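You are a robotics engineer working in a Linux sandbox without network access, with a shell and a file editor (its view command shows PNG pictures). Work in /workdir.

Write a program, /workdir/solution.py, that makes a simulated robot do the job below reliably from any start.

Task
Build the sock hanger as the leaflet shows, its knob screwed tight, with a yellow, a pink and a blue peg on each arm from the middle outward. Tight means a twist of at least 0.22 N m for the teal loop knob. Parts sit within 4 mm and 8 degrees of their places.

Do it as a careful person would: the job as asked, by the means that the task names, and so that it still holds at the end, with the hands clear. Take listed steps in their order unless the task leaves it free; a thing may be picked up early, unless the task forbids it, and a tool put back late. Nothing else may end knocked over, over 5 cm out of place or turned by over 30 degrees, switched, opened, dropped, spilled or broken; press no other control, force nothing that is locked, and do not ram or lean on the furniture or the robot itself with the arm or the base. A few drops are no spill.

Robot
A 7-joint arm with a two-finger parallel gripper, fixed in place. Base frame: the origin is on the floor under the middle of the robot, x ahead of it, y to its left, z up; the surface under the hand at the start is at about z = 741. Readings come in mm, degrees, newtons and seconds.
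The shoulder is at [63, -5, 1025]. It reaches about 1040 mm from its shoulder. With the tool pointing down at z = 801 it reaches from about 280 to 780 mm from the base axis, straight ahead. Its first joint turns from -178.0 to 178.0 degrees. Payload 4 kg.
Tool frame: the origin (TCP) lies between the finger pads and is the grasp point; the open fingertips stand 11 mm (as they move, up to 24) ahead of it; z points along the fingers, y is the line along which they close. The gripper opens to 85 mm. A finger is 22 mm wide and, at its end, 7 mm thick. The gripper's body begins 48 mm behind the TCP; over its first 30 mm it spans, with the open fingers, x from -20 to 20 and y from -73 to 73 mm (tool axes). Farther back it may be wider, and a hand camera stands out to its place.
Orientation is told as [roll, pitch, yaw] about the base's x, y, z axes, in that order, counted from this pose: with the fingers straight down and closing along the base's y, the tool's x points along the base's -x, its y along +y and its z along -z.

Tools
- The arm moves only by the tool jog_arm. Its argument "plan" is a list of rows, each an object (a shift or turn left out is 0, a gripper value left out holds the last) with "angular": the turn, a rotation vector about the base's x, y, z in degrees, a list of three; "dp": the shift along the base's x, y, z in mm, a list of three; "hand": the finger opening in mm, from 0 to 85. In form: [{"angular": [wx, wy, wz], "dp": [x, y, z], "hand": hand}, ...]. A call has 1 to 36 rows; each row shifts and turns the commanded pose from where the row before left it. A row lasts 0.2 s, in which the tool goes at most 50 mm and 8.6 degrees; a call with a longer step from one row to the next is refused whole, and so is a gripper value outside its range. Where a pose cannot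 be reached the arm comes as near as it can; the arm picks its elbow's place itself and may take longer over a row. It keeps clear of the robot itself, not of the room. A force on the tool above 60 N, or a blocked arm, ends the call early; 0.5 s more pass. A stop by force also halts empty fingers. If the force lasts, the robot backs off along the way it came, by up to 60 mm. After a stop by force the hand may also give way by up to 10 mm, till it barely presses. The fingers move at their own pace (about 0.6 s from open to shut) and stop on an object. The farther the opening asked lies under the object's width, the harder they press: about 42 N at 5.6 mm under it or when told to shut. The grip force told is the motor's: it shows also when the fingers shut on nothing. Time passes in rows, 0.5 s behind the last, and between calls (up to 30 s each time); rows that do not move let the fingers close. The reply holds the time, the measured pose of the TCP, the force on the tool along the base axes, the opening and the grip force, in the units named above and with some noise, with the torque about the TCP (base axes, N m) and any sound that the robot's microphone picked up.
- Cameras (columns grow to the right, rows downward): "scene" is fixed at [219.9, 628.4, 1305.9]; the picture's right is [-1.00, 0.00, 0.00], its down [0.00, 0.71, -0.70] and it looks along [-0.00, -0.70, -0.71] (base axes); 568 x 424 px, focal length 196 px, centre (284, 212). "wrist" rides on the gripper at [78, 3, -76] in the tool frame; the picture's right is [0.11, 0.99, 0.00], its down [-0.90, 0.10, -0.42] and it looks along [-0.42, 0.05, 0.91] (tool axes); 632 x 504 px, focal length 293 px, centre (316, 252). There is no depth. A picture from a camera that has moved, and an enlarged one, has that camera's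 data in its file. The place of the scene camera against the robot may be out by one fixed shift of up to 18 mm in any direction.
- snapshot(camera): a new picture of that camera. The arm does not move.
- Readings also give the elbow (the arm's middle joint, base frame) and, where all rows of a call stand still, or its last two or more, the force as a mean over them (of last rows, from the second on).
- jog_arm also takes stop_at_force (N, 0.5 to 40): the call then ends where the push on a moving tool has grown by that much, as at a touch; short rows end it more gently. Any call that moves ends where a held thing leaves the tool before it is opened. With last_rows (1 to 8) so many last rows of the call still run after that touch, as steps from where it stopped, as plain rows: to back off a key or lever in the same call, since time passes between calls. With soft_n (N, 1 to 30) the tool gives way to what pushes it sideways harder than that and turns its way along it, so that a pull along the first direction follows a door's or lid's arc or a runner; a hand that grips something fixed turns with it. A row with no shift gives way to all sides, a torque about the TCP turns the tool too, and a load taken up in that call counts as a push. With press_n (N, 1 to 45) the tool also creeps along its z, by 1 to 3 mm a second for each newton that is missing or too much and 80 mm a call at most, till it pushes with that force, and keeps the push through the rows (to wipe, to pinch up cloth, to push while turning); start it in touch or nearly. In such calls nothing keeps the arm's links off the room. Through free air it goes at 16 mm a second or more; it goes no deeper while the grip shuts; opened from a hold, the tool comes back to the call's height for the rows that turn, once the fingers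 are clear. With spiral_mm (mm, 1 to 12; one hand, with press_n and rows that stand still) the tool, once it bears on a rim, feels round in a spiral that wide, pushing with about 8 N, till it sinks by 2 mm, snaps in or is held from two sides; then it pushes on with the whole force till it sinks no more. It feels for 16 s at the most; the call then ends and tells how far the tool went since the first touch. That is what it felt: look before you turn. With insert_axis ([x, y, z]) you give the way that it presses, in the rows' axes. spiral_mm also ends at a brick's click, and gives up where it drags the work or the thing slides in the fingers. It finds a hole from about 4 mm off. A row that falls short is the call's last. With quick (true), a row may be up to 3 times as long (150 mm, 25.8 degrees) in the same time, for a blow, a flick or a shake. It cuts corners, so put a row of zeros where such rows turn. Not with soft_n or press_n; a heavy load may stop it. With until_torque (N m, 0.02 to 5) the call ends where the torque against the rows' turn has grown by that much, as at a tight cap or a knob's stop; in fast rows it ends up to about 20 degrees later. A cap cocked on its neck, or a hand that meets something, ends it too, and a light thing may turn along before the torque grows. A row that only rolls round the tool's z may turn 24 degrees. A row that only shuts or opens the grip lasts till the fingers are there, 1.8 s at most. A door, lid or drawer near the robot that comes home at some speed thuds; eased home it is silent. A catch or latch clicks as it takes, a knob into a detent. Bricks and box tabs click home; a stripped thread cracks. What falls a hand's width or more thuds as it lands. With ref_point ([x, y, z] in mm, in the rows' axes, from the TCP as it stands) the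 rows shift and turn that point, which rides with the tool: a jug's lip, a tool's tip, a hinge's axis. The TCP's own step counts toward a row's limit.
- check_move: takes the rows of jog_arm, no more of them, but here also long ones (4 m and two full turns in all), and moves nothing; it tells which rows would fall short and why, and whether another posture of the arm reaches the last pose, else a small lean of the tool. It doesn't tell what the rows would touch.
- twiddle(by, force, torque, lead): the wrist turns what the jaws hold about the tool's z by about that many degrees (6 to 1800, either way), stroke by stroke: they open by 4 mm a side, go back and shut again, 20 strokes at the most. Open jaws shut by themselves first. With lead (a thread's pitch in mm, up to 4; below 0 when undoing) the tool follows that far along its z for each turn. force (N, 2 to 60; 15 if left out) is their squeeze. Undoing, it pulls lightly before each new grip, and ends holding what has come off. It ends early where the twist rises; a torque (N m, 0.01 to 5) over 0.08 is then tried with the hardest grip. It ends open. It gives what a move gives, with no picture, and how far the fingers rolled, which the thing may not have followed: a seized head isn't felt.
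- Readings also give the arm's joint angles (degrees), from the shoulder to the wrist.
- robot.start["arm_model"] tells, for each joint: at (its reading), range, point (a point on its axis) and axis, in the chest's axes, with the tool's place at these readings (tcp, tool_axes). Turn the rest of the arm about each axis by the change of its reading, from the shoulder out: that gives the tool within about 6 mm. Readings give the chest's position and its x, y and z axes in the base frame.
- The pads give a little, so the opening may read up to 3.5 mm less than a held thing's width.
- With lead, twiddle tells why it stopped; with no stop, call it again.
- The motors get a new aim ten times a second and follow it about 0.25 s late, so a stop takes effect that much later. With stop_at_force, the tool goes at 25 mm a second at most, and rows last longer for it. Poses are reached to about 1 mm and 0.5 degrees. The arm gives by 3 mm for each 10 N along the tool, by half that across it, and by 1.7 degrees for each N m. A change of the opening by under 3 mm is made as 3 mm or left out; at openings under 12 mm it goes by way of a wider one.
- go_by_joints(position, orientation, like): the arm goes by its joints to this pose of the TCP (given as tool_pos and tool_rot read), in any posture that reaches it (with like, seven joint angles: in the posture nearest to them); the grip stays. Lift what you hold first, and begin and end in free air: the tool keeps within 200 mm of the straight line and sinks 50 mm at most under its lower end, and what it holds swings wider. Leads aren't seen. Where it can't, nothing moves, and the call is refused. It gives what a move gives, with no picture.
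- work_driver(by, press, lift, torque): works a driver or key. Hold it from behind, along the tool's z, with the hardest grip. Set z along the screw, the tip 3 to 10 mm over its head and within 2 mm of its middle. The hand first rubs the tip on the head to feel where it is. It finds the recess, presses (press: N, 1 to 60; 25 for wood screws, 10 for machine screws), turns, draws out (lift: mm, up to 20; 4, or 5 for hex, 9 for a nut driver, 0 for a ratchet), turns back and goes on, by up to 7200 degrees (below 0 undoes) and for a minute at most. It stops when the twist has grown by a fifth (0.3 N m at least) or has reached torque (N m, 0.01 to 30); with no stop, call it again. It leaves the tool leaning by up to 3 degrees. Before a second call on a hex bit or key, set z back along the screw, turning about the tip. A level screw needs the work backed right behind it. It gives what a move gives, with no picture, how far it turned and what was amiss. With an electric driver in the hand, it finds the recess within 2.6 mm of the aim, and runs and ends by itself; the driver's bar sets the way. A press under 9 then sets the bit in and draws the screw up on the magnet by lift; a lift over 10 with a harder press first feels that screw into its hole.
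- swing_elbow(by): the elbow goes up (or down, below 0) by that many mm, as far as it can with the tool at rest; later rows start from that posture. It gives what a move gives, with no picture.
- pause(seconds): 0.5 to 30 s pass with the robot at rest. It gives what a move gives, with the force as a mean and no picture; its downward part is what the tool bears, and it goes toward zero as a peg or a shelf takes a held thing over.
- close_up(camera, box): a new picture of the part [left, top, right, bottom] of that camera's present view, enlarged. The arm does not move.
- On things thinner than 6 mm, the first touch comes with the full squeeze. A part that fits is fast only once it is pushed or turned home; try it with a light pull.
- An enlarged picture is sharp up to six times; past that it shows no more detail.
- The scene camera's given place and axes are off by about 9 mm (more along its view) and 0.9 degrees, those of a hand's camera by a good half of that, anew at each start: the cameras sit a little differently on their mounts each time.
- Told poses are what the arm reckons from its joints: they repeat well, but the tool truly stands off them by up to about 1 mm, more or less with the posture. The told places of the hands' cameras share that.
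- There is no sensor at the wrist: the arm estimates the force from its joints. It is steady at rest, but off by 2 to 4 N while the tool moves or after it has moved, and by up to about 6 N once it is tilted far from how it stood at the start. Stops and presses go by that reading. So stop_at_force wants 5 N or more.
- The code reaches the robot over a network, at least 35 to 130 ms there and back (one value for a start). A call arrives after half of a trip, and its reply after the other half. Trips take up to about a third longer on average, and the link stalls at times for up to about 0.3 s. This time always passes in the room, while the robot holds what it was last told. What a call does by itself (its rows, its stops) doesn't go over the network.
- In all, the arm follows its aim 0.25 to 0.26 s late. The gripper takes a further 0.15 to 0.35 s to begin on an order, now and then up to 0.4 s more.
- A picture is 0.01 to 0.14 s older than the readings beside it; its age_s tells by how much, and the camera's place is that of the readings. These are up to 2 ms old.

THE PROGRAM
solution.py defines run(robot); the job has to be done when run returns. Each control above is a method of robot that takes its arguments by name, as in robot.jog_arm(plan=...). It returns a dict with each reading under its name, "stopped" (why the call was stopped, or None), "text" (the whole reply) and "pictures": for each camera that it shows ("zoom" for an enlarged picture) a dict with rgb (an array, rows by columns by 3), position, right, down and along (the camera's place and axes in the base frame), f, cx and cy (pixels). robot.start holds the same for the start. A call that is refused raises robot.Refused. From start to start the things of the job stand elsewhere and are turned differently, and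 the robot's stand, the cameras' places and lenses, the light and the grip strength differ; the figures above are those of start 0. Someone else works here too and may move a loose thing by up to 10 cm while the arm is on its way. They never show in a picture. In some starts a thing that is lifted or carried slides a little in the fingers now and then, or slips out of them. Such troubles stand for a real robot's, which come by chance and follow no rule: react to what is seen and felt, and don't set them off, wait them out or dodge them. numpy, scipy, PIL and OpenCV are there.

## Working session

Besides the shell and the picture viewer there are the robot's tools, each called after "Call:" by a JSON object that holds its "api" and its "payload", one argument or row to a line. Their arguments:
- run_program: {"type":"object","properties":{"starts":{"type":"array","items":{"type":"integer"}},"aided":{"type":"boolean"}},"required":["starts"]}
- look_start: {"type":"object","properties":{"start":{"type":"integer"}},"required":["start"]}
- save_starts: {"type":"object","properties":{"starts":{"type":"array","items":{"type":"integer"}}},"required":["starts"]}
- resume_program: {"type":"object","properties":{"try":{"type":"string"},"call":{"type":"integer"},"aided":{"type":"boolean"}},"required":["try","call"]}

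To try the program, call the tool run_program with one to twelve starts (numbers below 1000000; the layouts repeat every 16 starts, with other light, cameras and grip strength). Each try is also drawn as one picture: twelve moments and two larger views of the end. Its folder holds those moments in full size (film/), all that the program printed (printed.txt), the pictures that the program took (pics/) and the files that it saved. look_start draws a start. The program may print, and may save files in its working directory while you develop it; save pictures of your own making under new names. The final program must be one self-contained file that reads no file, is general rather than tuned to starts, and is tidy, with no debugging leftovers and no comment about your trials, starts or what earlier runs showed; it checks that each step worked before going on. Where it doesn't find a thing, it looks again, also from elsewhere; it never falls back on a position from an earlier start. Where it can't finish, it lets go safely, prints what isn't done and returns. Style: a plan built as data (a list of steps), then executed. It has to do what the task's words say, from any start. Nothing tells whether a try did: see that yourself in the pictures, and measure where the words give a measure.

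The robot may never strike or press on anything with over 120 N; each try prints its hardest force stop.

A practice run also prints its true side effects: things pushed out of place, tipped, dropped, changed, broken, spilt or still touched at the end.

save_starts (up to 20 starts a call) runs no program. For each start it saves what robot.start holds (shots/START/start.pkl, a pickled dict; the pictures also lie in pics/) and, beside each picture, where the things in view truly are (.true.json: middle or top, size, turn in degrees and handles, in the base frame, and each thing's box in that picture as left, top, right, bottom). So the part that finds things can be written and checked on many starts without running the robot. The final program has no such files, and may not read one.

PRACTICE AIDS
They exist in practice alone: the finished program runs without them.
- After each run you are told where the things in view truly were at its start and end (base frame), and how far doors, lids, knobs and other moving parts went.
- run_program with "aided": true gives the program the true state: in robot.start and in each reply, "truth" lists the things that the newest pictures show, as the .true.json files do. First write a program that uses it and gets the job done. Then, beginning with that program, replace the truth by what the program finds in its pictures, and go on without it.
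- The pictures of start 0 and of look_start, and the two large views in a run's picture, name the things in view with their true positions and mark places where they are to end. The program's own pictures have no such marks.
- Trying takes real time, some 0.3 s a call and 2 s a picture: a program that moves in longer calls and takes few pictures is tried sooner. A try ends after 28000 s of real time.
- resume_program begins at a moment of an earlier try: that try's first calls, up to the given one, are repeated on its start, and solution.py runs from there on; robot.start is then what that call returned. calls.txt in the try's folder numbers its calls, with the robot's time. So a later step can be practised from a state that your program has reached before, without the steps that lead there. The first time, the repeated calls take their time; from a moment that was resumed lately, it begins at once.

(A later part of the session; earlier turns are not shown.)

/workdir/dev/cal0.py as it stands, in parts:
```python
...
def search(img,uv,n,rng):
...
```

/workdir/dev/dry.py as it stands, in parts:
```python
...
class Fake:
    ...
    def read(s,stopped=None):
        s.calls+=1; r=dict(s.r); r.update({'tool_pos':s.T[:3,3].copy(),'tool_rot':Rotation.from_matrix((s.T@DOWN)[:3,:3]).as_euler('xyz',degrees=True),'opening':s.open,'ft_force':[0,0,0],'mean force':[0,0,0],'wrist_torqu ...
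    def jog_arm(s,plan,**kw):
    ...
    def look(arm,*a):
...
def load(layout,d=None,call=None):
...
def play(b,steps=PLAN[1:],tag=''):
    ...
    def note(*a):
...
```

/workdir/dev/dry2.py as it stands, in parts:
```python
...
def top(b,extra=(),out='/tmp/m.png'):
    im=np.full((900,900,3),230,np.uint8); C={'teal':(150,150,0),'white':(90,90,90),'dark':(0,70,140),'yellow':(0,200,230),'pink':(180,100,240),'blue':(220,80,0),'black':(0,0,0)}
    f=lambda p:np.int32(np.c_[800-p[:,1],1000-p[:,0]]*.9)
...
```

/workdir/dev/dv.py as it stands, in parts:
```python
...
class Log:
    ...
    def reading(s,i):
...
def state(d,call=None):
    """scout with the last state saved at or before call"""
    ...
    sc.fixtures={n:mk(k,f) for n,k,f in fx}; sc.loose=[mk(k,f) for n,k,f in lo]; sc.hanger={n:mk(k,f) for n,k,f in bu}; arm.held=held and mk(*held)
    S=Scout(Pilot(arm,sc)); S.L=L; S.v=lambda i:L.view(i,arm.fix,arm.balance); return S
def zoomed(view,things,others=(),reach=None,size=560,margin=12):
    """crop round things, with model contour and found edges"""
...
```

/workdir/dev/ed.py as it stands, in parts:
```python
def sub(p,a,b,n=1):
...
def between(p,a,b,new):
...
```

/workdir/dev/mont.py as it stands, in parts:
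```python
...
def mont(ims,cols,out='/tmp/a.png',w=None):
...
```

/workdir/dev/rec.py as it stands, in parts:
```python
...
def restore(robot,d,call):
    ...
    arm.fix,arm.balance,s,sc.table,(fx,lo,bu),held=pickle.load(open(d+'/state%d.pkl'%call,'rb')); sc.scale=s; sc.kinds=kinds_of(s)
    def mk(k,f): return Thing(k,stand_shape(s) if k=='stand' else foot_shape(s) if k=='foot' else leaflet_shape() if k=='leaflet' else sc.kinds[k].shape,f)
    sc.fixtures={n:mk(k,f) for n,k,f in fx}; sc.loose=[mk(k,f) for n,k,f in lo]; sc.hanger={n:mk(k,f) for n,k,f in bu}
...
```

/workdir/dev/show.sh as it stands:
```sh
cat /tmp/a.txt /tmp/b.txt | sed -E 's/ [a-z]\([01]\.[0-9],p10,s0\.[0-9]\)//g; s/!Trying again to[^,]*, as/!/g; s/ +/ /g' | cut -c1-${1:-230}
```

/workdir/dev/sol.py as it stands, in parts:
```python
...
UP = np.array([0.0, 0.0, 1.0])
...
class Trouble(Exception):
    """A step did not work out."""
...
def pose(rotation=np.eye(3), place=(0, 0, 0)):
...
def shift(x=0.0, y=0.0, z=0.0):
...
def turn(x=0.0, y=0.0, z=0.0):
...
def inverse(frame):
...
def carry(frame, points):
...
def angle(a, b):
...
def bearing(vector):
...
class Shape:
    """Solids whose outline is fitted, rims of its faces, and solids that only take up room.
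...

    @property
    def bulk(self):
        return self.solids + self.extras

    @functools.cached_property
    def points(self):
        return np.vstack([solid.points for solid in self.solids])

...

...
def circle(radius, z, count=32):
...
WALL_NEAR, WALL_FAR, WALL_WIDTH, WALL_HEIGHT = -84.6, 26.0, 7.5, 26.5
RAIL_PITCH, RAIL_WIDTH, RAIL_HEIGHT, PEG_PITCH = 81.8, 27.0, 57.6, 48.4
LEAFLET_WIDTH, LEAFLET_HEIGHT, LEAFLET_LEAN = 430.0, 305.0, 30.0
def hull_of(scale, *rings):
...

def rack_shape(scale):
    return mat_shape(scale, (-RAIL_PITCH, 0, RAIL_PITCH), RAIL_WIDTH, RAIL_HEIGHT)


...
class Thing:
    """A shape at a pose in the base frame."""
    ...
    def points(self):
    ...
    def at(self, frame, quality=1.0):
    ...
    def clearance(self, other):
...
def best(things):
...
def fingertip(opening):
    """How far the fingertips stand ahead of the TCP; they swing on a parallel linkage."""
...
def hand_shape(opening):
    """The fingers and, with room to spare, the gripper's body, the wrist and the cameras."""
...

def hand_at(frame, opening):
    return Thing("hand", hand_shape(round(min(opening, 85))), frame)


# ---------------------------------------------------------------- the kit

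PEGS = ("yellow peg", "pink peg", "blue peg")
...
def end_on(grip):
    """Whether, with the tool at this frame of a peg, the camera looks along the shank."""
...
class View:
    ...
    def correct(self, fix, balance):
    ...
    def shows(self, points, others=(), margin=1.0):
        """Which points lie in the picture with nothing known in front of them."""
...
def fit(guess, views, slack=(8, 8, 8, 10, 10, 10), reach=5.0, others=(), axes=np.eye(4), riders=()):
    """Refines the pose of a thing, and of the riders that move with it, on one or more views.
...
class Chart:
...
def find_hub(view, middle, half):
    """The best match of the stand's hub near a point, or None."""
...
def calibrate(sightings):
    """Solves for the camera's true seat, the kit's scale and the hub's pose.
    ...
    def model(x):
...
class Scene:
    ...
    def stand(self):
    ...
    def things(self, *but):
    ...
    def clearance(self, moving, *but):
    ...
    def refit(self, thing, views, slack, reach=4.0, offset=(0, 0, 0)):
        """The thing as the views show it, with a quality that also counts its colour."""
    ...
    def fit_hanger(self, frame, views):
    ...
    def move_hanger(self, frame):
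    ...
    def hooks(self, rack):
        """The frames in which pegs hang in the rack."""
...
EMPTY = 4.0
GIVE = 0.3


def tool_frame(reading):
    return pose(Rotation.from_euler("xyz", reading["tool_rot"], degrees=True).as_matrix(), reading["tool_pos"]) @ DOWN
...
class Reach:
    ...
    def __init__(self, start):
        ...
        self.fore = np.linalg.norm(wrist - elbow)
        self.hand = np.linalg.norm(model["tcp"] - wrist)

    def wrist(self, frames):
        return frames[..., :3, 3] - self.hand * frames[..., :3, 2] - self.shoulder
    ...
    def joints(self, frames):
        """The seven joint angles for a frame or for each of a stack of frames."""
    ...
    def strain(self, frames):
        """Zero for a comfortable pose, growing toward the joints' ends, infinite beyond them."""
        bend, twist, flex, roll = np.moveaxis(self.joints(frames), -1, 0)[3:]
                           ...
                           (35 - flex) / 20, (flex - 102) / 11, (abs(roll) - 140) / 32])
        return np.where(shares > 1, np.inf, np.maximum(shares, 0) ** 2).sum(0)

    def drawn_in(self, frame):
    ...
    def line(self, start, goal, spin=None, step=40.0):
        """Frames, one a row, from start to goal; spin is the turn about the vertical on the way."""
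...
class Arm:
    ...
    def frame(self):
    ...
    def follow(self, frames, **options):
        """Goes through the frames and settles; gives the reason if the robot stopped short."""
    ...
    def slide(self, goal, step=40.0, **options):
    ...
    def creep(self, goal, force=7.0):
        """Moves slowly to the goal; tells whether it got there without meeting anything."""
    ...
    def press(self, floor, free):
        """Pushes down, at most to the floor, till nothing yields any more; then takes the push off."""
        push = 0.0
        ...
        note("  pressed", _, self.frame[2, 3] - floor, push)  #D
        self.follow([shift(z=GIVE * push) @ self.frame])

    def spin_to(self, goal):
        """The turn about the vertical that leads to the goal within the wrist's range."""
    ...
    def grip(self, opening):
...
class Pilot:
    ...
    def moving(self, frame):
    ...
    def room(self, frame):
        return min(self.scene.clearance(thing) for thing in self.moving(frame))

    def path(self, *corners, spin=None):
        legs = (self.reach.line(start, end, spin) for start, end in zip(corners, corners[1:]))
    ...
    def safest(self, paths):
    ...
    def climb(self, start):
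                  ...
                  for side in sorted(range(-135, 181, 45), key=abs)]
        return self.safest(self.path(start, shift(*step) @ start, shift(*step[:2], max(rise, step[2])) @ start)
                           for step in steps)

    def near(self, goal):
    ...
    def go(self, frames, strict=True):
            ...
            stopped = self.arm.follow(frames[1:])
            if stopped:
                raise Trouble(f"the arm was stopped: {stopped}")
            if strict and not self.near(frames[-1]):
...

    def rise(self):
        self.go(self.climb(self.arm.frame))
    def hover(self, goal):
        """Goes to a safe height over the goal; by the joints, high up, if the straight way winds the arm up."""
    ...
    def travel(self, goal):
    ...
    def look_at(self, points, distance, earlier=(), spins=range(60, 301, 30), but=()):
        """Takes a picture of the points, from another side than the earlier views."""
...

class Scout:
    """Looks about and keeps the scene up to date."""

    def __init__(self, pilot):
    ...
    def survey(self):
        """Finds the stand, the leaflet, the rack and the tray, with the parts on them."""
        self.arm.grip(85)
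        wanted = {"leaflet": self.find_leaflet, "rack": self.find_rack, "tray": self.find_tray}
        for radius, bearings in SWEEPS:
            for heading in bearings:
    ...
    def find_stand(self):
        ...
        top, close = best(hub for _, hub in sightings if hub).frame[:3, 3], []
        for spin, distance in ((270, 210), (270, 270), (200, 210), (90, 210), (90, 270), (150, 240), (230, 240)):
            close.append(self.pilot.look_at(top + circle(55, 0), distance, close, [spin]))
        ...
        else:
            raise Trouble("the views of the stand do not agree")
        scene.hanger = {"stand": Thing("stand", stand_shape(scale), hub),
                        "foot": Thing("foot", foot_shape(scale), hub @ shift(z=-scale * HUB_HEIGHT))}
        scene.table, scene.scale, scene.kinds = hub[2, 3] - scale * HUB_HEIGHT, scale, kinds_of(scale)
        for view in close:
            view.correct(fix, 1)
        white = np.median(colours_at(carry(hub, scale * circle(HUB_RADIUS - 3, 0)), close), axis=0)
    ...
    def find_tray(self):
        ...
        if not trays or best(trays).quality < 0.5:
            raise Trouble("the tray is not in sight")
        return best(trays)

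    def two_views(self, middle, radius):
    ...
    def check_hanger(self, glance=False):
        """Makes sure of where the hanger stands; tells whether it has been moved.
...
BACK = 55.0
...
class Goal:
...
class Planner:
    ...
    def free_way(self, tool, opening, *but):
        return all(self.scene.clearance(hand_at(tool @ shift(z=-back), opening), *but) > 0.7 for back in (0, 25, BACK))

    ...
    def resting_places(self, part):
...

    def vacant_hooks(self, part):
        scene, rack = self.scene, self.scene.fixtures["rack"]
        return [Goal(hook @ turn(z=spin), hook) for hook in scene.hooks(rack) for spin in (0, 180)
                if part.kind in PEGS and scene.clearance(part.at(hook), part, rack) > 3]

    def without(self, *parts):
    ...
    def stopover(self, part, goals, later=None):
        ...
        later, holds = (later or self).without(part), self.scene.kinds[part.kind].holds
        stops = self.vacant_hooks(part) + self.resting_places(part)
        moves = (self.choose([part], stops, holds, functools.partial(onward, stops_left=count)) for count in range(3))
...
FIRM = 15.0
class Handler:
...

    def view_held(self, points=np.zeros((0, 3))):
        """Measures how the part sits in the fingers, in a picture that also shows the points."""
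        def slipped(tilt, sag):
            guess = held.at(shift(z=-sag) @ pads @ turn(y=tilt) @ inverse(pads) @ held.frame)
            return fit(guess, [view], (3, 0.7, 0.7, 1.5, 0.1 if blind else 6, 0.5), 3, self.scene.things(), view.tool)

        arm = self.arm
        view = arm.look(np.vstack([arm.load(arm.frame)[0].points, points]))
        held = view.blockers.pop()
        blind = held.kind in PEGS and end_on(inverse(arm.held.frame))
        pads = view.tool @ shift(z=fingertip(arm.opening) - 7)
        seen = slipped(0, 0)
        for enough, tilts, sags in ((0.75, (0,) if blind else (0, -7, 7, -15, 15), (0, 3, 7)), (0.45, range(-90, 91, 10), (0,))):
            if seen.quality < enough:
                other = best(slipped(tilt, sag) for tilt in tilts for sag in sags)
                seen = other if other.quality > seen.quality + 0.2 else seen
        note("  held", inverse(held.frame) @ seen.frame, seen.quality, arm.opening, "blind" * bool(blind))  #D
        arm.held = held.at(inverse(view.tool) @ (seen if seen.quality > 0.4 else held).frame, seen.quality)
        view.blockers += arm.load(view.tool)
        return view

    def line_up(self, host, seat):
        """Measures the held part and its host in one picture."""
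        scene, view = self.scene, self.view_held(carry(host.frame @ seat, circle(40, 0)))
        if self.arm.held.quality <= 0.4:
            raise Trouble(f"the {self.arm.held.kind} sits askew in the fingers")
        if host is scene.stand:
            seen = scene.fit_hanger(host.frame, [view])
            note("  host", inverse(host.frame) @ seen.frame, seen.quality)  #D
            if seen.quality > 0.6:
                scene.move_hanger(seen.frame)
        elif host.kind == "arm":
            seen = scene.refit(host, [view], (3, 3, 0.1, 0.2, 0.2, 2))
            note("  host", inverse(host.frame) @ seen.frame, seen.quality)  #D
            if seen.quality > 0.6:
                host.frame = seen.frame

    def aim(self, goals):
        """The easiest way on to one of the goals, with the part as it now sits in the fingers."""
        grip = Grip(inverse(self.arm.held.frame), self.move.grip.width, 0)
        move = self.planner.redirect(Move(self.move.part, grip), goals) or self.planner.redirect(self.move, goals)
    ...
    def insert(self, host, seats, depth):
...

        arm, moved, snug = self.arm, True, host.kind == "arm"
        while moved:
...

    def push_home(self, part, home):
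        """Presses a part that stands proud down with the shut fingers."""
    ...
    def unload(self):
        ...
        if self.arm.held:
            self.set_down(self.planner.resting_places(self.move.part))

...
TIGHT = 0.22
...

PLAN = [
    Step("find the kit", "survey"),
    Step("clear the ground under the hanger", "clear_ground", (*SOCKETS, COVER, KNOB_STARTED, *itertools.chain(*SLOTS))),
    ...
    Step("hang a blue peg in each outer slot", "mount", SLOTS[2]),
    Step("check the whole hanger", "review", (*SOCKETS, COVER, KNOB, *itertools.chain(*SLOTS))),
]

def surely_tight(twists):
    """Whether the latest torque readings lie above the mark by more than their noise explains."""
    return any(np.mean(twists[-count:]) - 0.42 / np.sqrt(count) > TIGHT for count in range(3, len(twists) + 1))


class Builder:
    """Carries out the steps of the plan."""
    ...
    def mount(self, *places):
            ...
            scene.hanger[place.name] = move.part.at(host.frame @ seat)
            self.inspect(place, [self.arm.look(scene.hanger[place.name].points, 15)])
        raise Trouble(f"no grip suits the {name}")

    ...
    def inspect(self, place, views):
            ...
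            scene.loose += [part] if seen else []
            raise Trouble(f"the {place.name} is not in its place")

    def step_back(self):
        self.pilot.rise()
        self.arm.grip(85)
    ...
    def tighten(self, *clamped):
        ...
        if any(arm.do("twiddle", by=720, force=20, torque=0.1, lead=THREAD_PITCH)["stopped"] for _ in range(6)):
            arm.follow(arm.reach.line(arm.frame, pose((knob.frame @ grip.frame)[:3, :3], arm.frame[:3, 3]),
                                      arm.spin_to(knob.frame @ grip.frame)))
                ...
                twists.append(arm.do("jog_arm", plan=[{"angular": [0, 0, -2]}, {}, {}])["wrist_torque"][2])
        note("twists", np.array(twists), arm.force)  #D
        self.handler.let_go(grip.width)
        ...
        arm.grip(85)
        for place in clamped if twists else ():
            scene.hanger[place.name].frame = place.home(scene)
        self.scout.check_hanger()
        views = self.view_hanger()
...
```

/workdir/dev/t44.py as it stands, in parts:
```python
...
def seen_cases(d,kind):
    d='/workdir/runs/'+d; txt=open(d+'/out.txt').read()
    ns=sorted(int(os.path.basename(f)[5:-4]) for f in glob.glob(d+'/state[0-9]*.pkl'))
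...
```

```bash
cd /workdir && cat src/25_search.py | sed -n '/^def spot_hub/,$p'; cat > dev/t48.py <<'EOF'
from t41 import *
S=state('020_start4',651); sc=S.scene; print(sc.scale,sc.table,desc(S.arm.fix))
for k,t in sc.hanger.items():
    if 'peg' not in k: print(k,desc(t.frame),desc(inverse(sc.stand.frame)@t.frame))
print([(t['name'],t['centre'],t['size']) for t in S.L.L[665][2]['truth'] if 'arm' in t['name'] or 'stand' in t['name']])
v=S.v(667); h=min((t for t in sc.hanger.values() if t.kind=='arm'),key=lambda t:np.linalg.norm(t.middle-v.tool[:3,3]))
t=fit(h,[v],(3,3,3,.2,.2,2),4,sc.things(h)); print(desc(inverse(h.frame)@t.frame),t.quality)
u=fit(h,[v],(3,3,.1,.2,.2,2),4,sc.things(h)); print(desc(inverse(h.frame)@u.frame),u.quality)
mont([zoomed(v,[t],sc.things(h),1,700)[:400],zoomed(v,[u],sc.things(h),1,700)[:400]],2,'/tmp/m.png',700)
EOF
python3 dev/t48.py
```

```text
def spot_hub(chart, shape, level, count):
    """Frames at which the chart shows a bright disc with the hub's four dark sockets."""
    top = Shape("white", [Solid(shape.points * (1, 1, 0.01))], shape.rims)
    rests = [shift(z=level) @ turn(z=yaw) for yaw in range(0, 90, 6)]
    return [frame for _, frame in chart.spot(top, rests, chart.rgb.min(2) / 128, count)]


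def find_hub(view, middle, half):
    """The best match of the stand's hub near a point, or None."""
    shape, chart = stand_shape(1), Chart(view, middle, half, max(1, half / 130))
    hubs = [Thing("stand", shape, frame) for rise in (-20, -7, 7, 20) for frame in spot_hub(chart, shape, middle[2] + rise, 2)]
    for reach in (6, 3):
        hubs = [fit(hub, [view], (10, 10, 15, 1.5, 1.5, 8), reach) for hub in hubs]
    return best(hubs) if hubs and best(hubs).quality > 0.68 else None


def find_leaflet(views, near):
    """Tries every place behind a point of the table for a pale board with wood round its foot."""
    def border(inset):
        edge = LEAFLET_WIDTH / 2 - inset
        return ([(0, y, 2 * inset) for y in np.linspace(-195, 195, 10)]
                + [(0, y, z) for y in (-edge, edge) for z in (25, 50, 75, 100)])

    places = near + [(x, y, 0) for x in range(50, 520, 12) for y in range(-360, 360, 12)]
    dullness = [np.clip(rgb.min(2) / (rgb.max(2) + 15), 0.5, 0.8)
                for rgb in (cv2.GaussianBlur(view.rgb, (0, 0), 2) for view in views)]
    found = []
    for yaw in range(-42, 43, 3):
        points = places[:, None] + carry(turn(z=yaw) @ turn(y=LEAFLET_LEAN), border(12) + border(-12))
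        scores = 0
        for view, dull in zip(views, dullness):
            values = cv2.remap(dull, np.float32(view.project(points)), None, cv2.INTER_NEAREST, borderValue=np.nan)
            within, without = np.split(values, 2, axis=1)
            scores += np.nansum(np.clip(within - without, -0.08, 0.08), axis=1)
        found.append((scores.max(), shift(*places[scores.argmax()]) @ turn(z=yaw)))
    return best(fit(Thing("leaflet", leaflet_shape(), frame), views, (12, 12, 1, 0.3, 0.3, 3), 12)
                for _, frame in sorted(found, key=lambda entry: -entry[0])[:4])


def calibrate(sightings):
    """Solves for the camera's true seat, the kit's scale and the hub's pose.

    Each sighting is a view and the hub, of scale 1, as fitted to that view alone.
    """
    def sure_edges(view, hub):
        hub = hub.at(hub.frame @ turn(z=90 * round(turn_between(hub.frame, first)[2] / 90)))
        edges = find_edges(hub, view, 0.6)
        pixel = np.linalg.norm(view.eye - hub.middle) / view.focus
        edges.weights *= (np.abs(edges.misses(inverse(view.frame) @ hub.frame)) < 1.2 * pixel) / pixel
        return edges

    def model(x):
        return nudge(x[:6]), shift(*x[6:9]) @ turn(z=x[9]), x[10]

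    def misses(x):
        fix, hub, scale = model(x)
        sways = x[11:].reshape(-1, 3)
        terms = [x[:3] / 6, x[3:6] / 0.7, sways.ravel() / 0.3]
        for (view, _), edges, sway in zip(sightings, seen, sways):
            sized = inverse(view.told @ fix) @ shift(*sway) @ hub @ np.diag([scale, scale, scale, 1])
            terms.append(edges.weights * edges.misses(sized))
        return np.concatenate(terms)

    first = sightings[0][1].frame
    seen = [sure_edges(*sighting) for sighting in sightings]
    x = np.r_[np.zeros(6), first[:3, 3], bearing(first[:3, 0]), 1, np.zeros(3 * len(sightings))]
    x = least_squares(misses, x).x
    return *model(x), np.abs(x[11:]).max()
1.0055819429103867 749.3047063919415 [-0.58 -8.14  3.73 -0.21  0.09 -0.19]
stand [628.37 325.9  909.96   0.01  -0.01  68.39] [ 0.  0.  0.  0.  0. -0.]
foot [628.35 325.94 749.26   0.01  -0.01  68.39] [  -0.      0.   -160.69    0.      0.     -0.  ]
arm 2 [606.   335.4  910.2   -0.37   0.08 158.59] [ 0.59 24.3   0.24 -0.36  0.09 90.2 ]
arm 1 [633.64 348.06 911.3    0.36   0.78  66.28] [22.55  3.26  1.34  0.35  0.79 -2.11]
arm 4 [647.68 317.94 911.52   0.91   0.68 -21.31] [ -0.29 -20.89   1.57   0.9    0.67 -89.7 ]
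arm 3 [ 618.86  305.7   910.66   -1.31   -0.21 -111.64] [-22.29   1.4    0.71  -1.3   -0.22 179.98]
cover [627.63 325.76 923.35  -2.2   -0.52  69.16] [-0.41  0.64 13.4  -2.21 -0.51  0.78]
knob [627.44 326.55 930.68  -0.04   0.29 124.41] [ 0.27  1.1  20.73 -0.03  0.31 56.02]
[('sock hanger stand', [628.0, 326.0, 848.0], [146.0, 146.0, 197.0]), ('teal hanger arm', [595.0, 241.0, 905.0], [155.0, 25.0, 35.0]), ('teal hanger arm', [713.0, 291.0, 905.0], [155.0, 25.0, 35.0]), ('teal hanger arm', [665.0, 411.0, 905.0], [155.0, 25.0, 35.0]), ('teal hanger arm', [543.0, 360.0, 905.0], [155.0, 25.0, 35.0])]
[ 1.56  0.28 -1.78  0.28 -0.08  0.32] 0.87385017
[ 1.42 -0.84  0.11  0.05  0.11  0.45] 0.7971639
```

```bash
cd /workdir && grep " host " runs/020_*/out.txt runs/019_*/out.txt | awk '$NF<0.66' | cut -c6-90 | awk '{print $1,$NF}' | tr '\n' ';' | sed 's/\/out.txt//g'; echo; grep " down " runs/020_*/out.txt | grep -v "set down" | python3 -c "
import sys,re,numpy as np
for l in sys.stdin:
    m=re.search(r'down (\S+) \[([^\]]*)\]',l); p=np.array(m[2].split(),float)
    if np.hypot(*p[:2])>2 or np.hypot(*p[3:5])>3 or abs(p[2]-float(m[1]))>2.8: print(l.strip()[5:])"; cat dev/ed.py
```

```text
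020_start12:[382] 0.64;020_start12:[563] 0.33;020_start12:[565] 0.27;020_start13:[261] 0.65;020_start13:[263] 0.62;020_start4:[370] 0.62;020_start4:[372] 0.60;020_start4:[512] 0.56;020_start4:[514] 0.56;020_start4:[667] 0.41;020_start4:[669] 0.44;020_start4:[684] 0.32;020_start4:[686] 0.42;020_start4:[741] 0.38;020_start4:[743] 0.44;020_start4:[759] 0.32;020_start4:[761] 0.41;020_start4:[768] 0.55;020_start4:[770] 0.55;020_start6:[255] 0.00;020_start6:[257] 0.00;019_start13:[150] 0.33;019_start13:[152] 0.00;019_start13:[204] 0.65;019_start13:[206] 0.62;019_start14:[166] 0.58;019_start14:[247] 0.00;019_start14:[249] 0.00;019_start15:[616] 0.55;019_start15:[618] 0.55;019_start15:[749] 0.20;019_start3:[91] 0.52;019_start3:[120] 0.26;019_start8:[166] 0.43;019_start8:[168] 0.00;019_start8:[176] 0.00;019_start8:[178] 0.00;019_start8:[184] 0.00;019_start8:[186] 0.00;019_start9:[167] 0.10;019_start9:[169] 0.10;019_start9:[426] 0.63;
020_start12/out.txt:[492]   down 1 [-0.5  0.8  1.  19.1  0.1 -0. ] [1.77 1.86 6.54]
020_start12/out.txt:[506]   down 1 [ 1.9 -3.4  3.9 -0.7 -0.6  0.2] [5.7  4.88 6.08]
020_start12/out.txt:[611]   down 1 [-0.4  1.7  3.4 19.5  0.2 -0.4] [-0.13  0.77  6.32]
020_start12/out.txt:[623]   down 1 [-1.1 -3.2  7.8 -0.6  0.4 -0.1] [6.27 1.25 7.87]
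020_start2/out.txt:[248]   down 1 [-2.2  0.4  1.2  1.2  3.7 -0.3] [ 3.14 -1.35 -1.18]
020_start2/out.txt:[539]   down 1 [-0.   2.1  3.8  0.4 -0.6  0.1] [-2.43  3.31  4.65]
020_start2/out.txt:[829]   down 1 [ -3.3  -0.3   0.    0.1 -13.1  -0.4] [-0.15 -3.66  7.47]
020_start4/out.txt:[610]   down 8 [ 0.1  0.9 -0.8  0.   0.7  0. ] [-2.55  1.22  6.52]
020_start4/out.txt:[682]   down 1 [ 0.5  1.8 -1.6 17.4  0.5  0.1] [-0.73 -4.02  5.7 ]
020_start4/out.txt:[757]   down 1 [-0.2  4.3 -0.9 33.5  0.2 -0.3] [-0.9  -1.39  5.37]
020_start7/out.txt:[388]   down 1 [-0.4  0.8  3.9  0.2  0.2 -0.2] [-0.92 -0.24  4.62]
def sub(p,a,b,n=1):
    import glob
    p=glob.glob('/workdir/src/%s*'%p)[0] if isinstance(p,int) else p
    s=open(p).read(); assert a in s,(p,a); open(p,'w').write(s.replace(a,b) if n==0 else s.replace(a,b,n))
def between(p,a,b,new):
    import glob
    p=glob.glob('/workdir/src/%s*'%p)[0] if isinstance(p,int) else p
    s=open(p).read(); i=s.index(a); j=s.index(b,i) if b else len(s); open(p,'w').write(s[:i]+new+s[j:])
```

```bash
cd /workdir && cat > /tmp/e.py <<'EOF'
import sys; sys.path.insert(0,'dev')
from ed import *
# shapes
sub(10,'RAIL_PITCH, RAIL_WIDTH','POST_X, POST_Y, POST_RADIUS, POST_HEIGHT, PIN_RADIUS, PIN_HEIGHT = 98.0, 48.0, 14.0, 7.5, 4.5, 24.0\nRAIL_PITCH, RAIL_WIDTH')
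sub(10,'''def rack_shape(scale):''','''def post_shape(scale):
    """The cover's holder, in the tray's frame."""
    def post(radius, height):
        return hull_of(scale, *(circle(radius, z, 8) + (POST_X, POST_Y, 0) for z in (0, height)))

    return Shape("any", [post(POST_RADIUS, POST_HEIGHT), post(PIN_RADIUS, PIN_HEIGHT)])


def rack_shape(scale):''')
sub(10,'''def hand_at(frame, opening):
    return Thing("hand", hand_shape(round(min(opening, 85))), frame)''','''def hand_at(frame, opening):
    return Thing("hand", hand_shape(round(min(opening, 85))), frame)


FOREARM = Shape("any", [hull_of(1, circle(50, 0, 8), circle(70, -320, 8))])''')
# reach
sub(40,'''        self.hand = np.linalg.norm(model["tcp"] - wrist)
''','''        self.hand = np.linalg.norm(model["tcp"] - wrist)
        self.missed = []
''')
sub(40,'''        """Zero for a comfortable pose, growing toward the joints' ends, infinite beyond them."""''',
'''        """Zero for a comfortable pose, infinite beyond the joints' ends; it grows toward them and toward missed goals."""''')
sub(40,'''        return np.where(shares > 1, np.inf, np.maximum(shares, 0) ** 2).sum(0)
''','''        apart = (np.linalg.norm((self.wrist(frames) - self.wrist(goal))[..., :2], axis=-1) for goal in self.missed)
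        return np.where(shares > 1, np.inf, np.maximum(shares, 0) ** 2).sum(0) + sum(3 * np.exp(-far / 80) for far in apart)

    def forearm(self, frame):
        heading, pitch, _, bend = self.joints(frame)[:4]
        return Thing("forearm", FOREARM, shift(*self.shoulder + self.wrist(frame)) @ turn(z=heading) @ turn(y=pitch + bend))

    def eased(self, frame):
        """The frame, shifted and leant as little as brings it within the joints' range."""
        base = shift(*frame[:3, 3]) @ turn(z=bearing(self.wrist(frame)))
        frames = base @ EASINGS @ inverse(base) @ frame
        return frames[np.argmax(self.strain(frames) < np.inf)]
''')
sub(40,'''GIVE = 0.3
''','''GIVE = 0.3
EASINGS = np.array([shift(20 * out) @ turn(8 * side, 8 * lean)
                    for out, side, lean in sorted(itertools.product(range(-4, 5), repeat=3), key=np.linalg.norm)])
''')
sub(40,'''        """Pushes down, at most to the floor, till nothing yields any more; then takes the push off."""''',
'''        """Pushes down, at most to the floor, then takes the push off; tells whether it met a firm stop."""''')
sub(40,'''        self.follow([shift(z=GIVE * push) @ self.frame])
''','''        self.follow([shift(z=GIVE * push) @ self.frame])
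        return push > 4
''')
# pilot
sub(50,'for thing in self.moving(frame))\n\n    def path','for thing in (*self.moving(frame), self.reach.forearm(frame)))\n\n    def path')
sub(50,'''        return self.safest(self.path(start, shift(*step) @ start, shift(*step[:2], max(rise, step[2])) @ start)
                           for step in steps)''','''        return self.safest(self.path(start, shift(*step) @ start, self.reach.eased(shift(*step[:2], max(rise, step[2])) @ start))
                           for step in steps)''')
between(50,'''            if stopped:
                raise''','''    def rise(''','''            if stopped or (strict and not self.near(frames[-1])):
                self.reach.missed.append(frames[-1])
                raise Trouble(f"the arm does not get where it is sent ({stopped or 'it falls short'})")

''')
# planner
sub(65,'''        return all(self.scene.clearance(hand_at(tool @ shift(z=-back), opening), *but) > 0.7 for back in (0, 25, BACK))''',
'''        return (all(self.scene.clearance(hand_at(tool @ shift(z=-back), opening), *but) > 0.7 for back in (0, 25, BACK))
                and self.scene.clearance(self.reach.forearm(tool)) > 5)''')
# scout
sub(60,'''        self.arm.grip(85)
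        wanted''','''        self.arm.grip(85)
        self.overviews = []
        wanted''')
between(60,'''        for spin, distance in ((270, 210)''','''        else:
            raise Trouble("the views''','''        for spin, distance in 3 * ROUND_THE_HUB:
            close.append(self.pilot.look_at(top + circle(55, 0), distance, close[-4:], [spin]))
            hub = find_hub(close[-1], top, 70)
            sightings += [(close[-1], hub)] if hub else []
            hub = hub or find_hub(arm.look(), top, 180)
            top = hub.frame[:3, 3] if hub else top
            sightings = [(view, hub) for view, hub in sightings if hub and np.linalg.norm((hub.frame[:3, 3] - top)[:2]) < 35]
            if sum(view in close for view, _ in sightings) >= 5:
                fix, hub, scale, sway = calibrate(sightings)
                note("calibrate", len(sightings), fix, hub, scale * 100, sway)  #D
                if sway < 1.5 and abs(scale - 1) < 0.1:
                    break
                sightings = sightings[-4:]
''')
sub(60,'''        for view in close:
            view.correct(fix, 1)''','''        close = [view for view, _ in sightings[-5:]]
        for view in close:
            view.correct(fix, 1)''')
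sub(60,'''

class Scout:''','''ROUND_THE_HUB = [(270, 210), (270, 270), (200, 210), (90, 210), (90, 270), (150, 240)]


class Scout:''')
sub(60,'''            raise Trouble("the tray is not in sight")
''','''            raise Trouble("the tray is not in sight")
        scene.fixtures["post"] = Thing("post", post_shape(scene.scale), best(trays).frame)
''')
# handler
between(70,'    def view_held','    def aim(','''    def view_held(self, points=np.zeros((0, 3))):
        """Measures how the part sits in the fingers, in a picture that also shows the points."""
        def slipped(tilt=0, sag=0, spin=0):
            guess = held.at(shift(z=-sag) @ pads @ turn(y=tilt) @ inverse(pads) @ held.frame @ turn(z=spin))
            return fit(guess, [view], (3, 0.7, 0.7, 1.5, 0.1 if blind else 6, 0.5), 3, self.scene.things(), view.tool)

        arm = self.arm
        view = arm.look(np.vstack([arm.load(arm.frame)[0].points, points]))
        held = view.blockers.pop()
        blind = held.kind in PEGS and end_on(inverse(arm.held.frame))
        pads = view.tool @ shift(z=fingertip(arm.opening) - 7)
        searches = [(0.85, 0.05, [0], [0], range(0, 180, 15) if held.kind == "knob" else [0]),
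                    (0.85, 0.1, [0], [2, 4, 6, 9], [0]),
                    (0.75, 0.2, [0] if blind else [-7, 7, -15, 15], [0, 3, 7], [0]),
                    (0.45, 0.2, range(-90, 91, 10), [0], [0])]
        seen = slipped()
        for enough, lead, *ways in searches:
            if seen.quality < enough:
                other = best(itertools.starmap(slipped, itertools.product(*ways)))
                seen = other if other.quality > seen.quality + lead else seen
        note("  held", inverse(held.frame) @ seen.frame, seen.quality, arm.opening, "blind" * bool(blind))  #D
        arm.held = held.at(inverse(view.tool) @ (seen if seen.quality > 0.4 else held).frame, seen.quality)
        view.blockers += arm.load(view.tool)
        return view

    def line_up(self, host, seat):
        """Measures the held part and its host in one picture; false if that shows the host to be gone."""
        scene, view = self.scene, self.view_held(carry(host.frame @ seat, circle(40, 0)))
        if self.arm.held.quality <= 0.4:
            raise Trouble(f"the {self.arm.held.kind} sits askew in the fingers")
        if host.kind == "rack":
            return True
        seen = scene.fit_hanger(host.frame, [view]) if host is scene.stand else scene.refit(host, [view], (3, 3, 0.4, 0.2, 0.2, 2))
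        note("  host", inverse(host.frame) @ seen.frame, seen.quality)  #D
        if seen.quality > 0.6 and host is scene.stand:
            scene.move_hanger(seen.frame)
        elif seen.quality > 0.6:
            host.frame = seen.frame
        return seen.quality > 0.35 or view.shows(carry(host.frame @ seat, circle(20, 0))).mean() < 0.15

''')
between(70,'''        arm, moved, snug = self.arm''','''    def push_home''','''        def sunk():
            free = arm.force
            arm.creep(shift(z=(tool(drop) - arm.frame)[2, 3]) @ arm.frame, FIRM if snug else 7)
            if not snug:
                self.view_held()
            elif not arm.press(tool(-5)[2, 3], free):
                return False
            off = inverse(host.frame @ seat) @ arm.frame @ arm.held.frame
            note("  down", drop, off, arm.force - free)  #D
            return np.hypot(*off[:2, 3]) < 4 and angle(off[:3, 2], UP) < 10 and off[2, 3] < max(drop + 3.5, depth - 12)

        arm, snug = self.arm, self.arm.held.kind in PEGS
        for radius, wary in ((2, True), (3, True), (4, False), (4, False)):
            moved = True
            while moved:
                move = self.aim([Goal(host.frame @ seat) for seat in seats])
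                seat, drop = inverse(host.frame) @ move.goal.frame, self.planner.drop(move)
                self.pilot.hover(tool(depth + 16))
                moved = self.scout.check_hanger(glance=host.kind == "rack")
            self.pilot.travel(tool(depth + 16))
            if (all((self.line_up(host, seat) or not wary) and arm.creep(tool(depth + height)) for height in (7, 3))
                    and self.enter(tool(depth), radius) and sunk()):
                self.let_go(move.grip.width)
                return seat
            arm.slide(shift(z=(tool(depth + 16) - arm.frame)[2, 3]) @ arm.frame, 10)
        raise Trouble(f"the {arm.held.kind} does not go in")

''')
sub(70,'self.set_down(self.planner.resting_places(self.move.part))','self.set_down(self.planner.stops(self.move.part))')
sub(65,'''    def vacant_hooks(self, part):
        scene, rack = self.scene, self.scene.fixtures["rack"]
        return [Goal(hook @ turn(z=spin), hook) for hook in scene.hooks(rack) for spin in (0, 180)
                if part.kind in PEGS and scene.clearance(part.at(hook), part, rack) > 3]
''','''    def stops(self, part):
        """All goals at which the part can be left: its resting places, and for a peg the rack's vacant hooks."""
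        scene, rack = self.scene, self.scene.fixtures["rack"]
        return self.resting_places(part) + [Goal(hook @ turn(z=spin), hook) for hook in scene.hooks(rack) for spin in (0, 180)
                                            if part.kind in PEGS and scene.clearance(part.at(hook), part, rack) > 3]
''')
sub(65,'stops = self.vacant_hooks(part) + self.resting_places(part)','stops = self.stops(part)')
# builder
between(80,'def surely_tight','class Builder','''def surely_tight(twists):
    """Whether the latest measures of the twist lie above the mark by more than their noise explains."""
    return any(np.mean(twists[-count:]) - 0.19 / np.sqrt(count) > TIGHT for count in range(2, len(twists) + 1))


''')
between(80,'''            arm.follow(arm.reach.line(arm.frame, pose(''','''        note("twists"''','''            start = pose((knob.frame @ grip.frame)[:3, :3], arm.frame[:3, 3])
            while len(twists) < 30 and not surely_tight(twists):
                arm.follow(arm.reach.line(arm.frame, start, arm.spin_to(start)))
                twists.append(arm.wring(grip.width + 10))
''')
sub(40,'''    def spin_to(self, goal):''','''    def wring(self, opening):
        """Grips, turns clockwise till that gets hard, and opens; gives the twist that the fingers bore.

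        The torque reading drifts as the arm moves, so the twist is its change on letting go.
        """
        self.grip(0)
        twists = [self.twist]
        while len(twists) < 9 and twists[-1] - twists[0] < 0.38:
            self.follow([self.frame @ turn(z=3)])
            twists.append(self.twist)
        self.grip(opening)
        note("  wring", np.array(twists), self.twist)  #D
        return twists[-1] - self.twist

    def spin_to(self, goal):''')
sub(40,'''    @property
    def wound_up''','''    @property
    def twist(self):
        return self.reading["wrist_torque"][2]

    @property
    def wound_up''')
sub(80,'''        for place in clamped if twists else ():
            scene.hanger[place.name].frame = place.home(scene)
''','''        if twists:
            self.square_up()
''')
sub(80,'''    def step_back(self):''','''    def square_up(self):
        """Notes that the clamped parts lie level in their places; only their turn about the vertical has play."""
        for place in WHOLE:
            if place.name in self.scene.hanger:
                part = self.scene.hanger[place.name]
                part.frame = shift(*place.home(self.scene)[:3, 3]) @ turn(z=bearing(part.frame[:3, 0]))

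    def step_back(self):''')
sub(80,'''            self.inspect(place, [self.arm.look(scene.hanger[place.name].points, 15)])
''','''            self.inspect(place, [self.arm.look(scene.hanger[place.name].points, 15)])
''')
sub(80,'''            raise Trouble(f"the {place.name} is not in its place")
''','''            raise Trouble(f"the {place.name} is not in its place")
        if self.clamped:
            self.square_up()
''')
sub(80,'''
PLAN = [''','''WHOLE = (*SOCKETS, COVER, KNOB, *itertools.chain(*SLOTS))

PLAN = [''')
sub(80,'''"review", (*SOCKETS, COVER, KNOB, *itertools.chain(*SLOTS)))''','''"review", WHOLE)''')
EOF
python3 /tmp/e.py && python3 dev/build.py && sed -i "s/else leaflet_shape() if k=='leaflet'/else post_shape(s) if k=='post' else leaflet_shape() if k=='leaflet'/" dev/dv.py dev/rec.py && sed -i "s/^    S=Scout(Pilot(arm,sc)); S.L=L;/    sc.fixtures['post']=mk('post',sc.fixtures['tray'].frame)\n    S=Scout(Pilot(arm,sc)); S.L=L;/" dev/dv.py && sed -i "s/'wrist_torque':\[0,0,.6\]/'wrist_torque':[0,0,.6*(s.open<36)]/" dev/dry.py && sed -i "s/C={'teal'/C={'any':(0,0,0),'teal'/" dev/dry2.py && (python3 dev/dry2.py 0 1 0 1 2 3 4 5 6 7 > /tmp/a.txt 2>&1 & python3 dev/dry2.py 0 1 8 9 10 11 12 13 14 15 > /tmp/b.txt 2>&1; wait; sh dev/show.sh)
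```

```text
0/0 FAIL the yellow peg does not go in 9s short 0 ! the yellow peg does not go in. DOWN[500 -71 808 0 0 73] ! the yellow peg does not go in. DOWN[500 -71 808 0 0 73] ! the yellow peg does not go in. DOWN[500 -71 808 0 0 73] ! the 
1/0 FAIL the yellow peg does not go in 8s short 0 k(0.6,p5,s0.0) ! the yellow peg does not go in. DOWN[ 591 -198 816 0 0 79] ! the yellow peg does not go in. DOWN[ 591 -198 816 0 0 79] ! the yellow peg does not go in. DOWN[ 591 -1
2/0 FAIL the yellow peg does not go in 10s short 0 a(1.3,p2.5,s0.1) a(3.7,p10,s0.1) DOWN[498 599 777 0 0 16] ! the yellow peg does not go in. DOWN[600 -22 807 0 0 -87] ! the yellow peg does not go in. DOWN[600 -22 807 0 0 -87] ! t
3/0 FAIL the yellow peg does not go in 9s short 0 a(0.8,p2.5,s0.0) a(0.8,p3.5,s0.0) a(3.0,p10,s0.0) ! the yellow peg does not go in. DOWN[534 5 813 0 0 77] ! the yellow peg does not go in. DOWN[534 5 813 0 0 77] ! the yellow peg d
4/0 FAIL the yellow peg does not go in 19s short 0 DOWN[637 168 750 0 0 -5] a(0.0,p7,s0.0) a(1.4,p2.5,s0.0) DOWN[518 508 786 0 0 -5] ! the yellow peg does not go in. DOWN[700 0 818 0 0 -96] ! the yellow peg does not go in. DOWN[70
5/0 FAIL the yellow peg does not go in 11s short 0 DOWN[ 565 506 776 -174 90 0] ! the yellow peg does not go in. DOWN[682 -50 816 0 0 -95] ! the yellow peg does not go in. DOWN[682 -50 816 0 0 -95] ! the yellow peg does not go in.
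6/0 FAIL the yellow peg does not go in 12s short 0 DOWN[554 257 742 82 0 43] a(2.0,p10,s0.0) k(1.0,p7,s0.0) ! the yellow peg does not go in. DOWN[367 -34 796 0 0 -65] ! the yellow peg does not go in. DOWN[367 -34 796 0 0 -65] ! th
7/0 FAIL the yellow peg does not go in 8s short 0 a(0.0,p3.5,s0.0) ! the yellow peg does not go in. DOWN[431 -96 805 0 0 97] ! the yellow peg does not go in. DOWN[431 -96 805 0 0 97] ! the yellow peg does not go in. DOWN[431 -96 8
8/0 FAIL the yellow peg does not go in 10s short 0 a(0.1,p2.5,s0.0) a(0.1,p2.5,s0.0) a(2.8,p10,s0.0) DOWN[459 553 787 0 0 -28] ! the yellow peg does not go in. DOWN[478 -34 818 0 0 88] ! the yellow peg does not go in. DOWN[478 -34
9/0 FAIL the yellow peg does not go in 10s short 0 a(0.0,p2.5,s0.0) a(2.9,p10,s0.0) DOWN[478 538 768 0 0 -16] ! the yellow peg does not go in. DOWN[623 23 798 0 0 -74] ! the yellow peg does not go in. DOWN[623 23 798 0 0 -74] ! th
10/0 FAIL the yellow peg does not go in 13s short 0 DOWN[ 510 335 757 -146 90 0] a(0.1,p7,s0.0) a(2.8,p10,s0.1) DOWN[477 470 776 0 0 -4] ! the yellow peg does not go in. DOWN[654 -50 805 0 0 -90] ! the yellow peg does not go in. D
11/0 FAIL the yellow peg does not go in 12s short 0 a(3.4,p10,s0.0) DOWN[470 600 778 0 0 31] DOWN[538 578 767 131 -90 0] ! the yellow peg does not go in. DOWN[ 558 84 810 0 0 -108] ! the yellow peg does not go in. DOWN[ 558 84 810
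12/0 FAIL the yellow peg does not go in 12s short 0 DOWN[ 547 123 762 90 60 -177] a(0.1,p7,s0.0) ! the yellow peg does not go in. DOWN[ 673 -220 812 0 0 -97] ! the yellow peg does not go in. DOWN[ 673 -220 812 0 0 -97] ! the yello
13/0 FAIL the yellow peg does not go in 10s short 0 a(0.3,p2.5,s0.0) DOWN[461 544 785 0 0 7] DOWN[461 544 785 0 0 7] ! the yellow peg does not go in. DOWN[715 149 815 0 0 99] ! the yellow peg does not go in. DOWN[715 149 815 0 0 9
14/0 FAIL the yellow peg does not go in 10s short 0 a(3.0,p2.5,s0.0) DOWN[550 559 776 0 0 176] a(3.1,p10,s0.0) ! the yellow peg does not go in. DOWN[599 82 806 0 0 -82] ! the yellow peg does not go in. DOWN[599 82 806 0 0 -82] ! t
15/0 FAIL the yellow peg does not go in 9s short 0 a(3.5,p10,s0.0) DOWN[488 544 776 0 0 17] ! the yellow peg does not go in. DOWN[ 727 -15 807 0 0 -100] ! the yellow peg does not go in. DOWN[ 727 -15 807 0 0 -100] ! the yellow peg
```

```bash
cd /workdir && ls && ls dev src && wc -l src/* && cat dev/dry.py
```

```text
dev
pics
runs
shots
solution.py
src
start0
dev:
base.py
build.py
cal.pkl
cal0.py
calls.py
dry.py
dry2.py
dry3.py
dv.py
ed.py
fixt.pkl
leaf.pkl
mont.py
moves.py
parts.pkl
pics.py
rec.py
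show.sh
slides.py
sol.py
sum.sh
t1.py
t10.py
t11.py
t12.py
t13.py
t14.py
t2.py
t20.py
t21.py
t22.py
t23.py
t24.py
t25.py
t26.py
t27.py
t28.py
t29.py
t3.py
t30.py
t31.py
t32.py
t33.py
t34.py
t35.py
t36.py
t37.py
t4.py
t40.py
t41.py
t42.py
t43.py
t44.py
t45.py
t46.py
t47.py
t48.py
t5.py
t6.py
t7.py
t8.py
t9.py
x_knob.py
x_peg.py
x_phys.py
x_res.py
x_scout.py
x_survey.py

src:
00_head.py
10_shapes.py
15_kinds.py
20_vision.py
25_search.py
30_scene.py
40_arm.py
50_pilot.py
60_scout.py
65_planner.py
70_handler.py
80_builder.py
    83 src/00_head.py
   316 src/10_shapes.py
   136 src/15_kinds.py
   240 src/20_vision.py
   115 src/25_search.py
   142 src/30_scene.py
   236 src/40_arm.py
   126 src/50_pilot.py
   181 src/60_scout.py
   156 src/65_planner.py
   196 src/70_handler.py
   275 src/80_builder.py
  2202 total
# dry run of the control flow and the planner; vision says what is believed
from dv import *
import time,types
class Fake:
    class Refused(Exception): pass
    def __init__(s,b,r): s.b=b; s.T=toolof(r); s.r=dict(r); s.open=85.; s.calls=0; s.worst=0; s.short=0
    def read(s,stopped=None):
        s.calls+=1; r=dict(s.r); r.update({'tool_pos':s.T[:3,3].copy(),'tool_rot':Rotation.from_matrix((s.T@DOWN)[:3,:3]).as_euler('xyz',degrees=True),'opening':s.open,'ft_force':[0,0,0],'mean force':[0,0,0],'wrist_torque':[0,0,.6*(s.open<36)],'stopped':stopped,'joint angles':s.b.arm.reach.joints(s.T)}); return r
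    def jog_arm(s,plan,**kw):
        assert 1<=len(plan)<=36
        for row in plan:
            dp,w=np.array(row.get('dp',(0,0,0))),np.array(row.get('angular',(0,0,0))); assert np.linalg.norm(dp)<=50 and np.linalg.norm(w)<=8.6
            s.T=pose(turn(*w)[:3,:3]@s.T[:3,:3],s.T[:3,3]+dp); R=s.b.arm.reach
            if np.linalg.norm(R.wrist(s.T))>R.upper+R.fore: s.short+=1
            if 'hand' in row:
                m=s.b.handler.move; s.open=row['hand']
                if row['hand']==0 and (m and gap(m.part.frame@m.grip.frame,s.T)[0]<3): s.open=m.grip.width
        return s.read()
    def go_by_joints(s,position,orientation,like): s.T=toolof({'tool_pos':position,'tool_rot':orientation}); return s.read()
    def twiddle(s,**kw): return s.read('twist')
def patch():
    same=lambda s,t,*a,**k:t.at(t.frame,.95)
    sol.Scene.refit=sol.Scene.locate=same; sol.Scene.righted=lambda s,p,*a:p; sol.fit=lambda t,*a,**k:t.at(t.frame,.95)
    sol.Scout.restock=lambda s,near:s.two_views(np.r_[near[:2],s.scene.table+20],170)
    def look(arm,*a):
        v=arm.vantage(arm.frame); v.tool=arm.frame; return v
    sol.Arm.look=look; sol.save_state=lambda *a:0; sol.REC=types.SimpleNamespace(log=[(0,0,{})])
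def load(layout,d=None,call=None):
    d=d or (glob.glob('/workdir/runs/019_start%d'%layout) or glob.glob('/workdir/runs/016_start%d'%layout))[0]
    ns=sorted(int(os.path.basename(f)[5:-4]) for f in glob.glob(d+'/state[0-9]*.pkl'))
    scout=state(d,call or ns[0]); b=Builder.__new__(Builder); b.scout=scout; b.arm,b.scene,b.pilot=scout.arm,scout.scene,scout.pilot; b.handler=Handler(scout); b.planner=b.handler.planner; b.clamped=False
    for t in b.scene.things():
        u,_,v=np.linalg.svd(t.frame[:3,:3]); t.frame=pose(u@v,t.frame[:3,3])
    for t in b.scene.loose:
        if not hangs(t): t.frame=b.scene.rested(t)
    b.arm.robot=Fake(b,b.arm.reading); b.arm.reading=b.arm.robot.read(); return b
def play(b,steps=PLAN[1:],tag=''):
    out=[]; t0=time.time()
    def note(*a):
        if a[0]=='take': out.append('%s(%.1f,p%g,s%.1f)'%(a[1][0],a[6],a[7],b.arm.reach.strain(a[2]@a[4])))
        if a[0]=='set down': out.append('DOWN%s'%desc(a[1]).round().astype(int))
    sol.note=note; sol.print=lambda *a:out.append('!'+a[0])
    try:
        for step in steps: b.perform(step)
        b.stand_clear(); res='ok'
    except Trouble as e: res='FAIL '+str(e)
    print(tag,res,'%.0fs'%(time.time()-t0),'short',b.arm.robot.short,*out,flush=True); return res
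if __name__=='__main__':
    patch()
    for l in map(int,sys.argv[1:]): play(load(l),tag=l)
```

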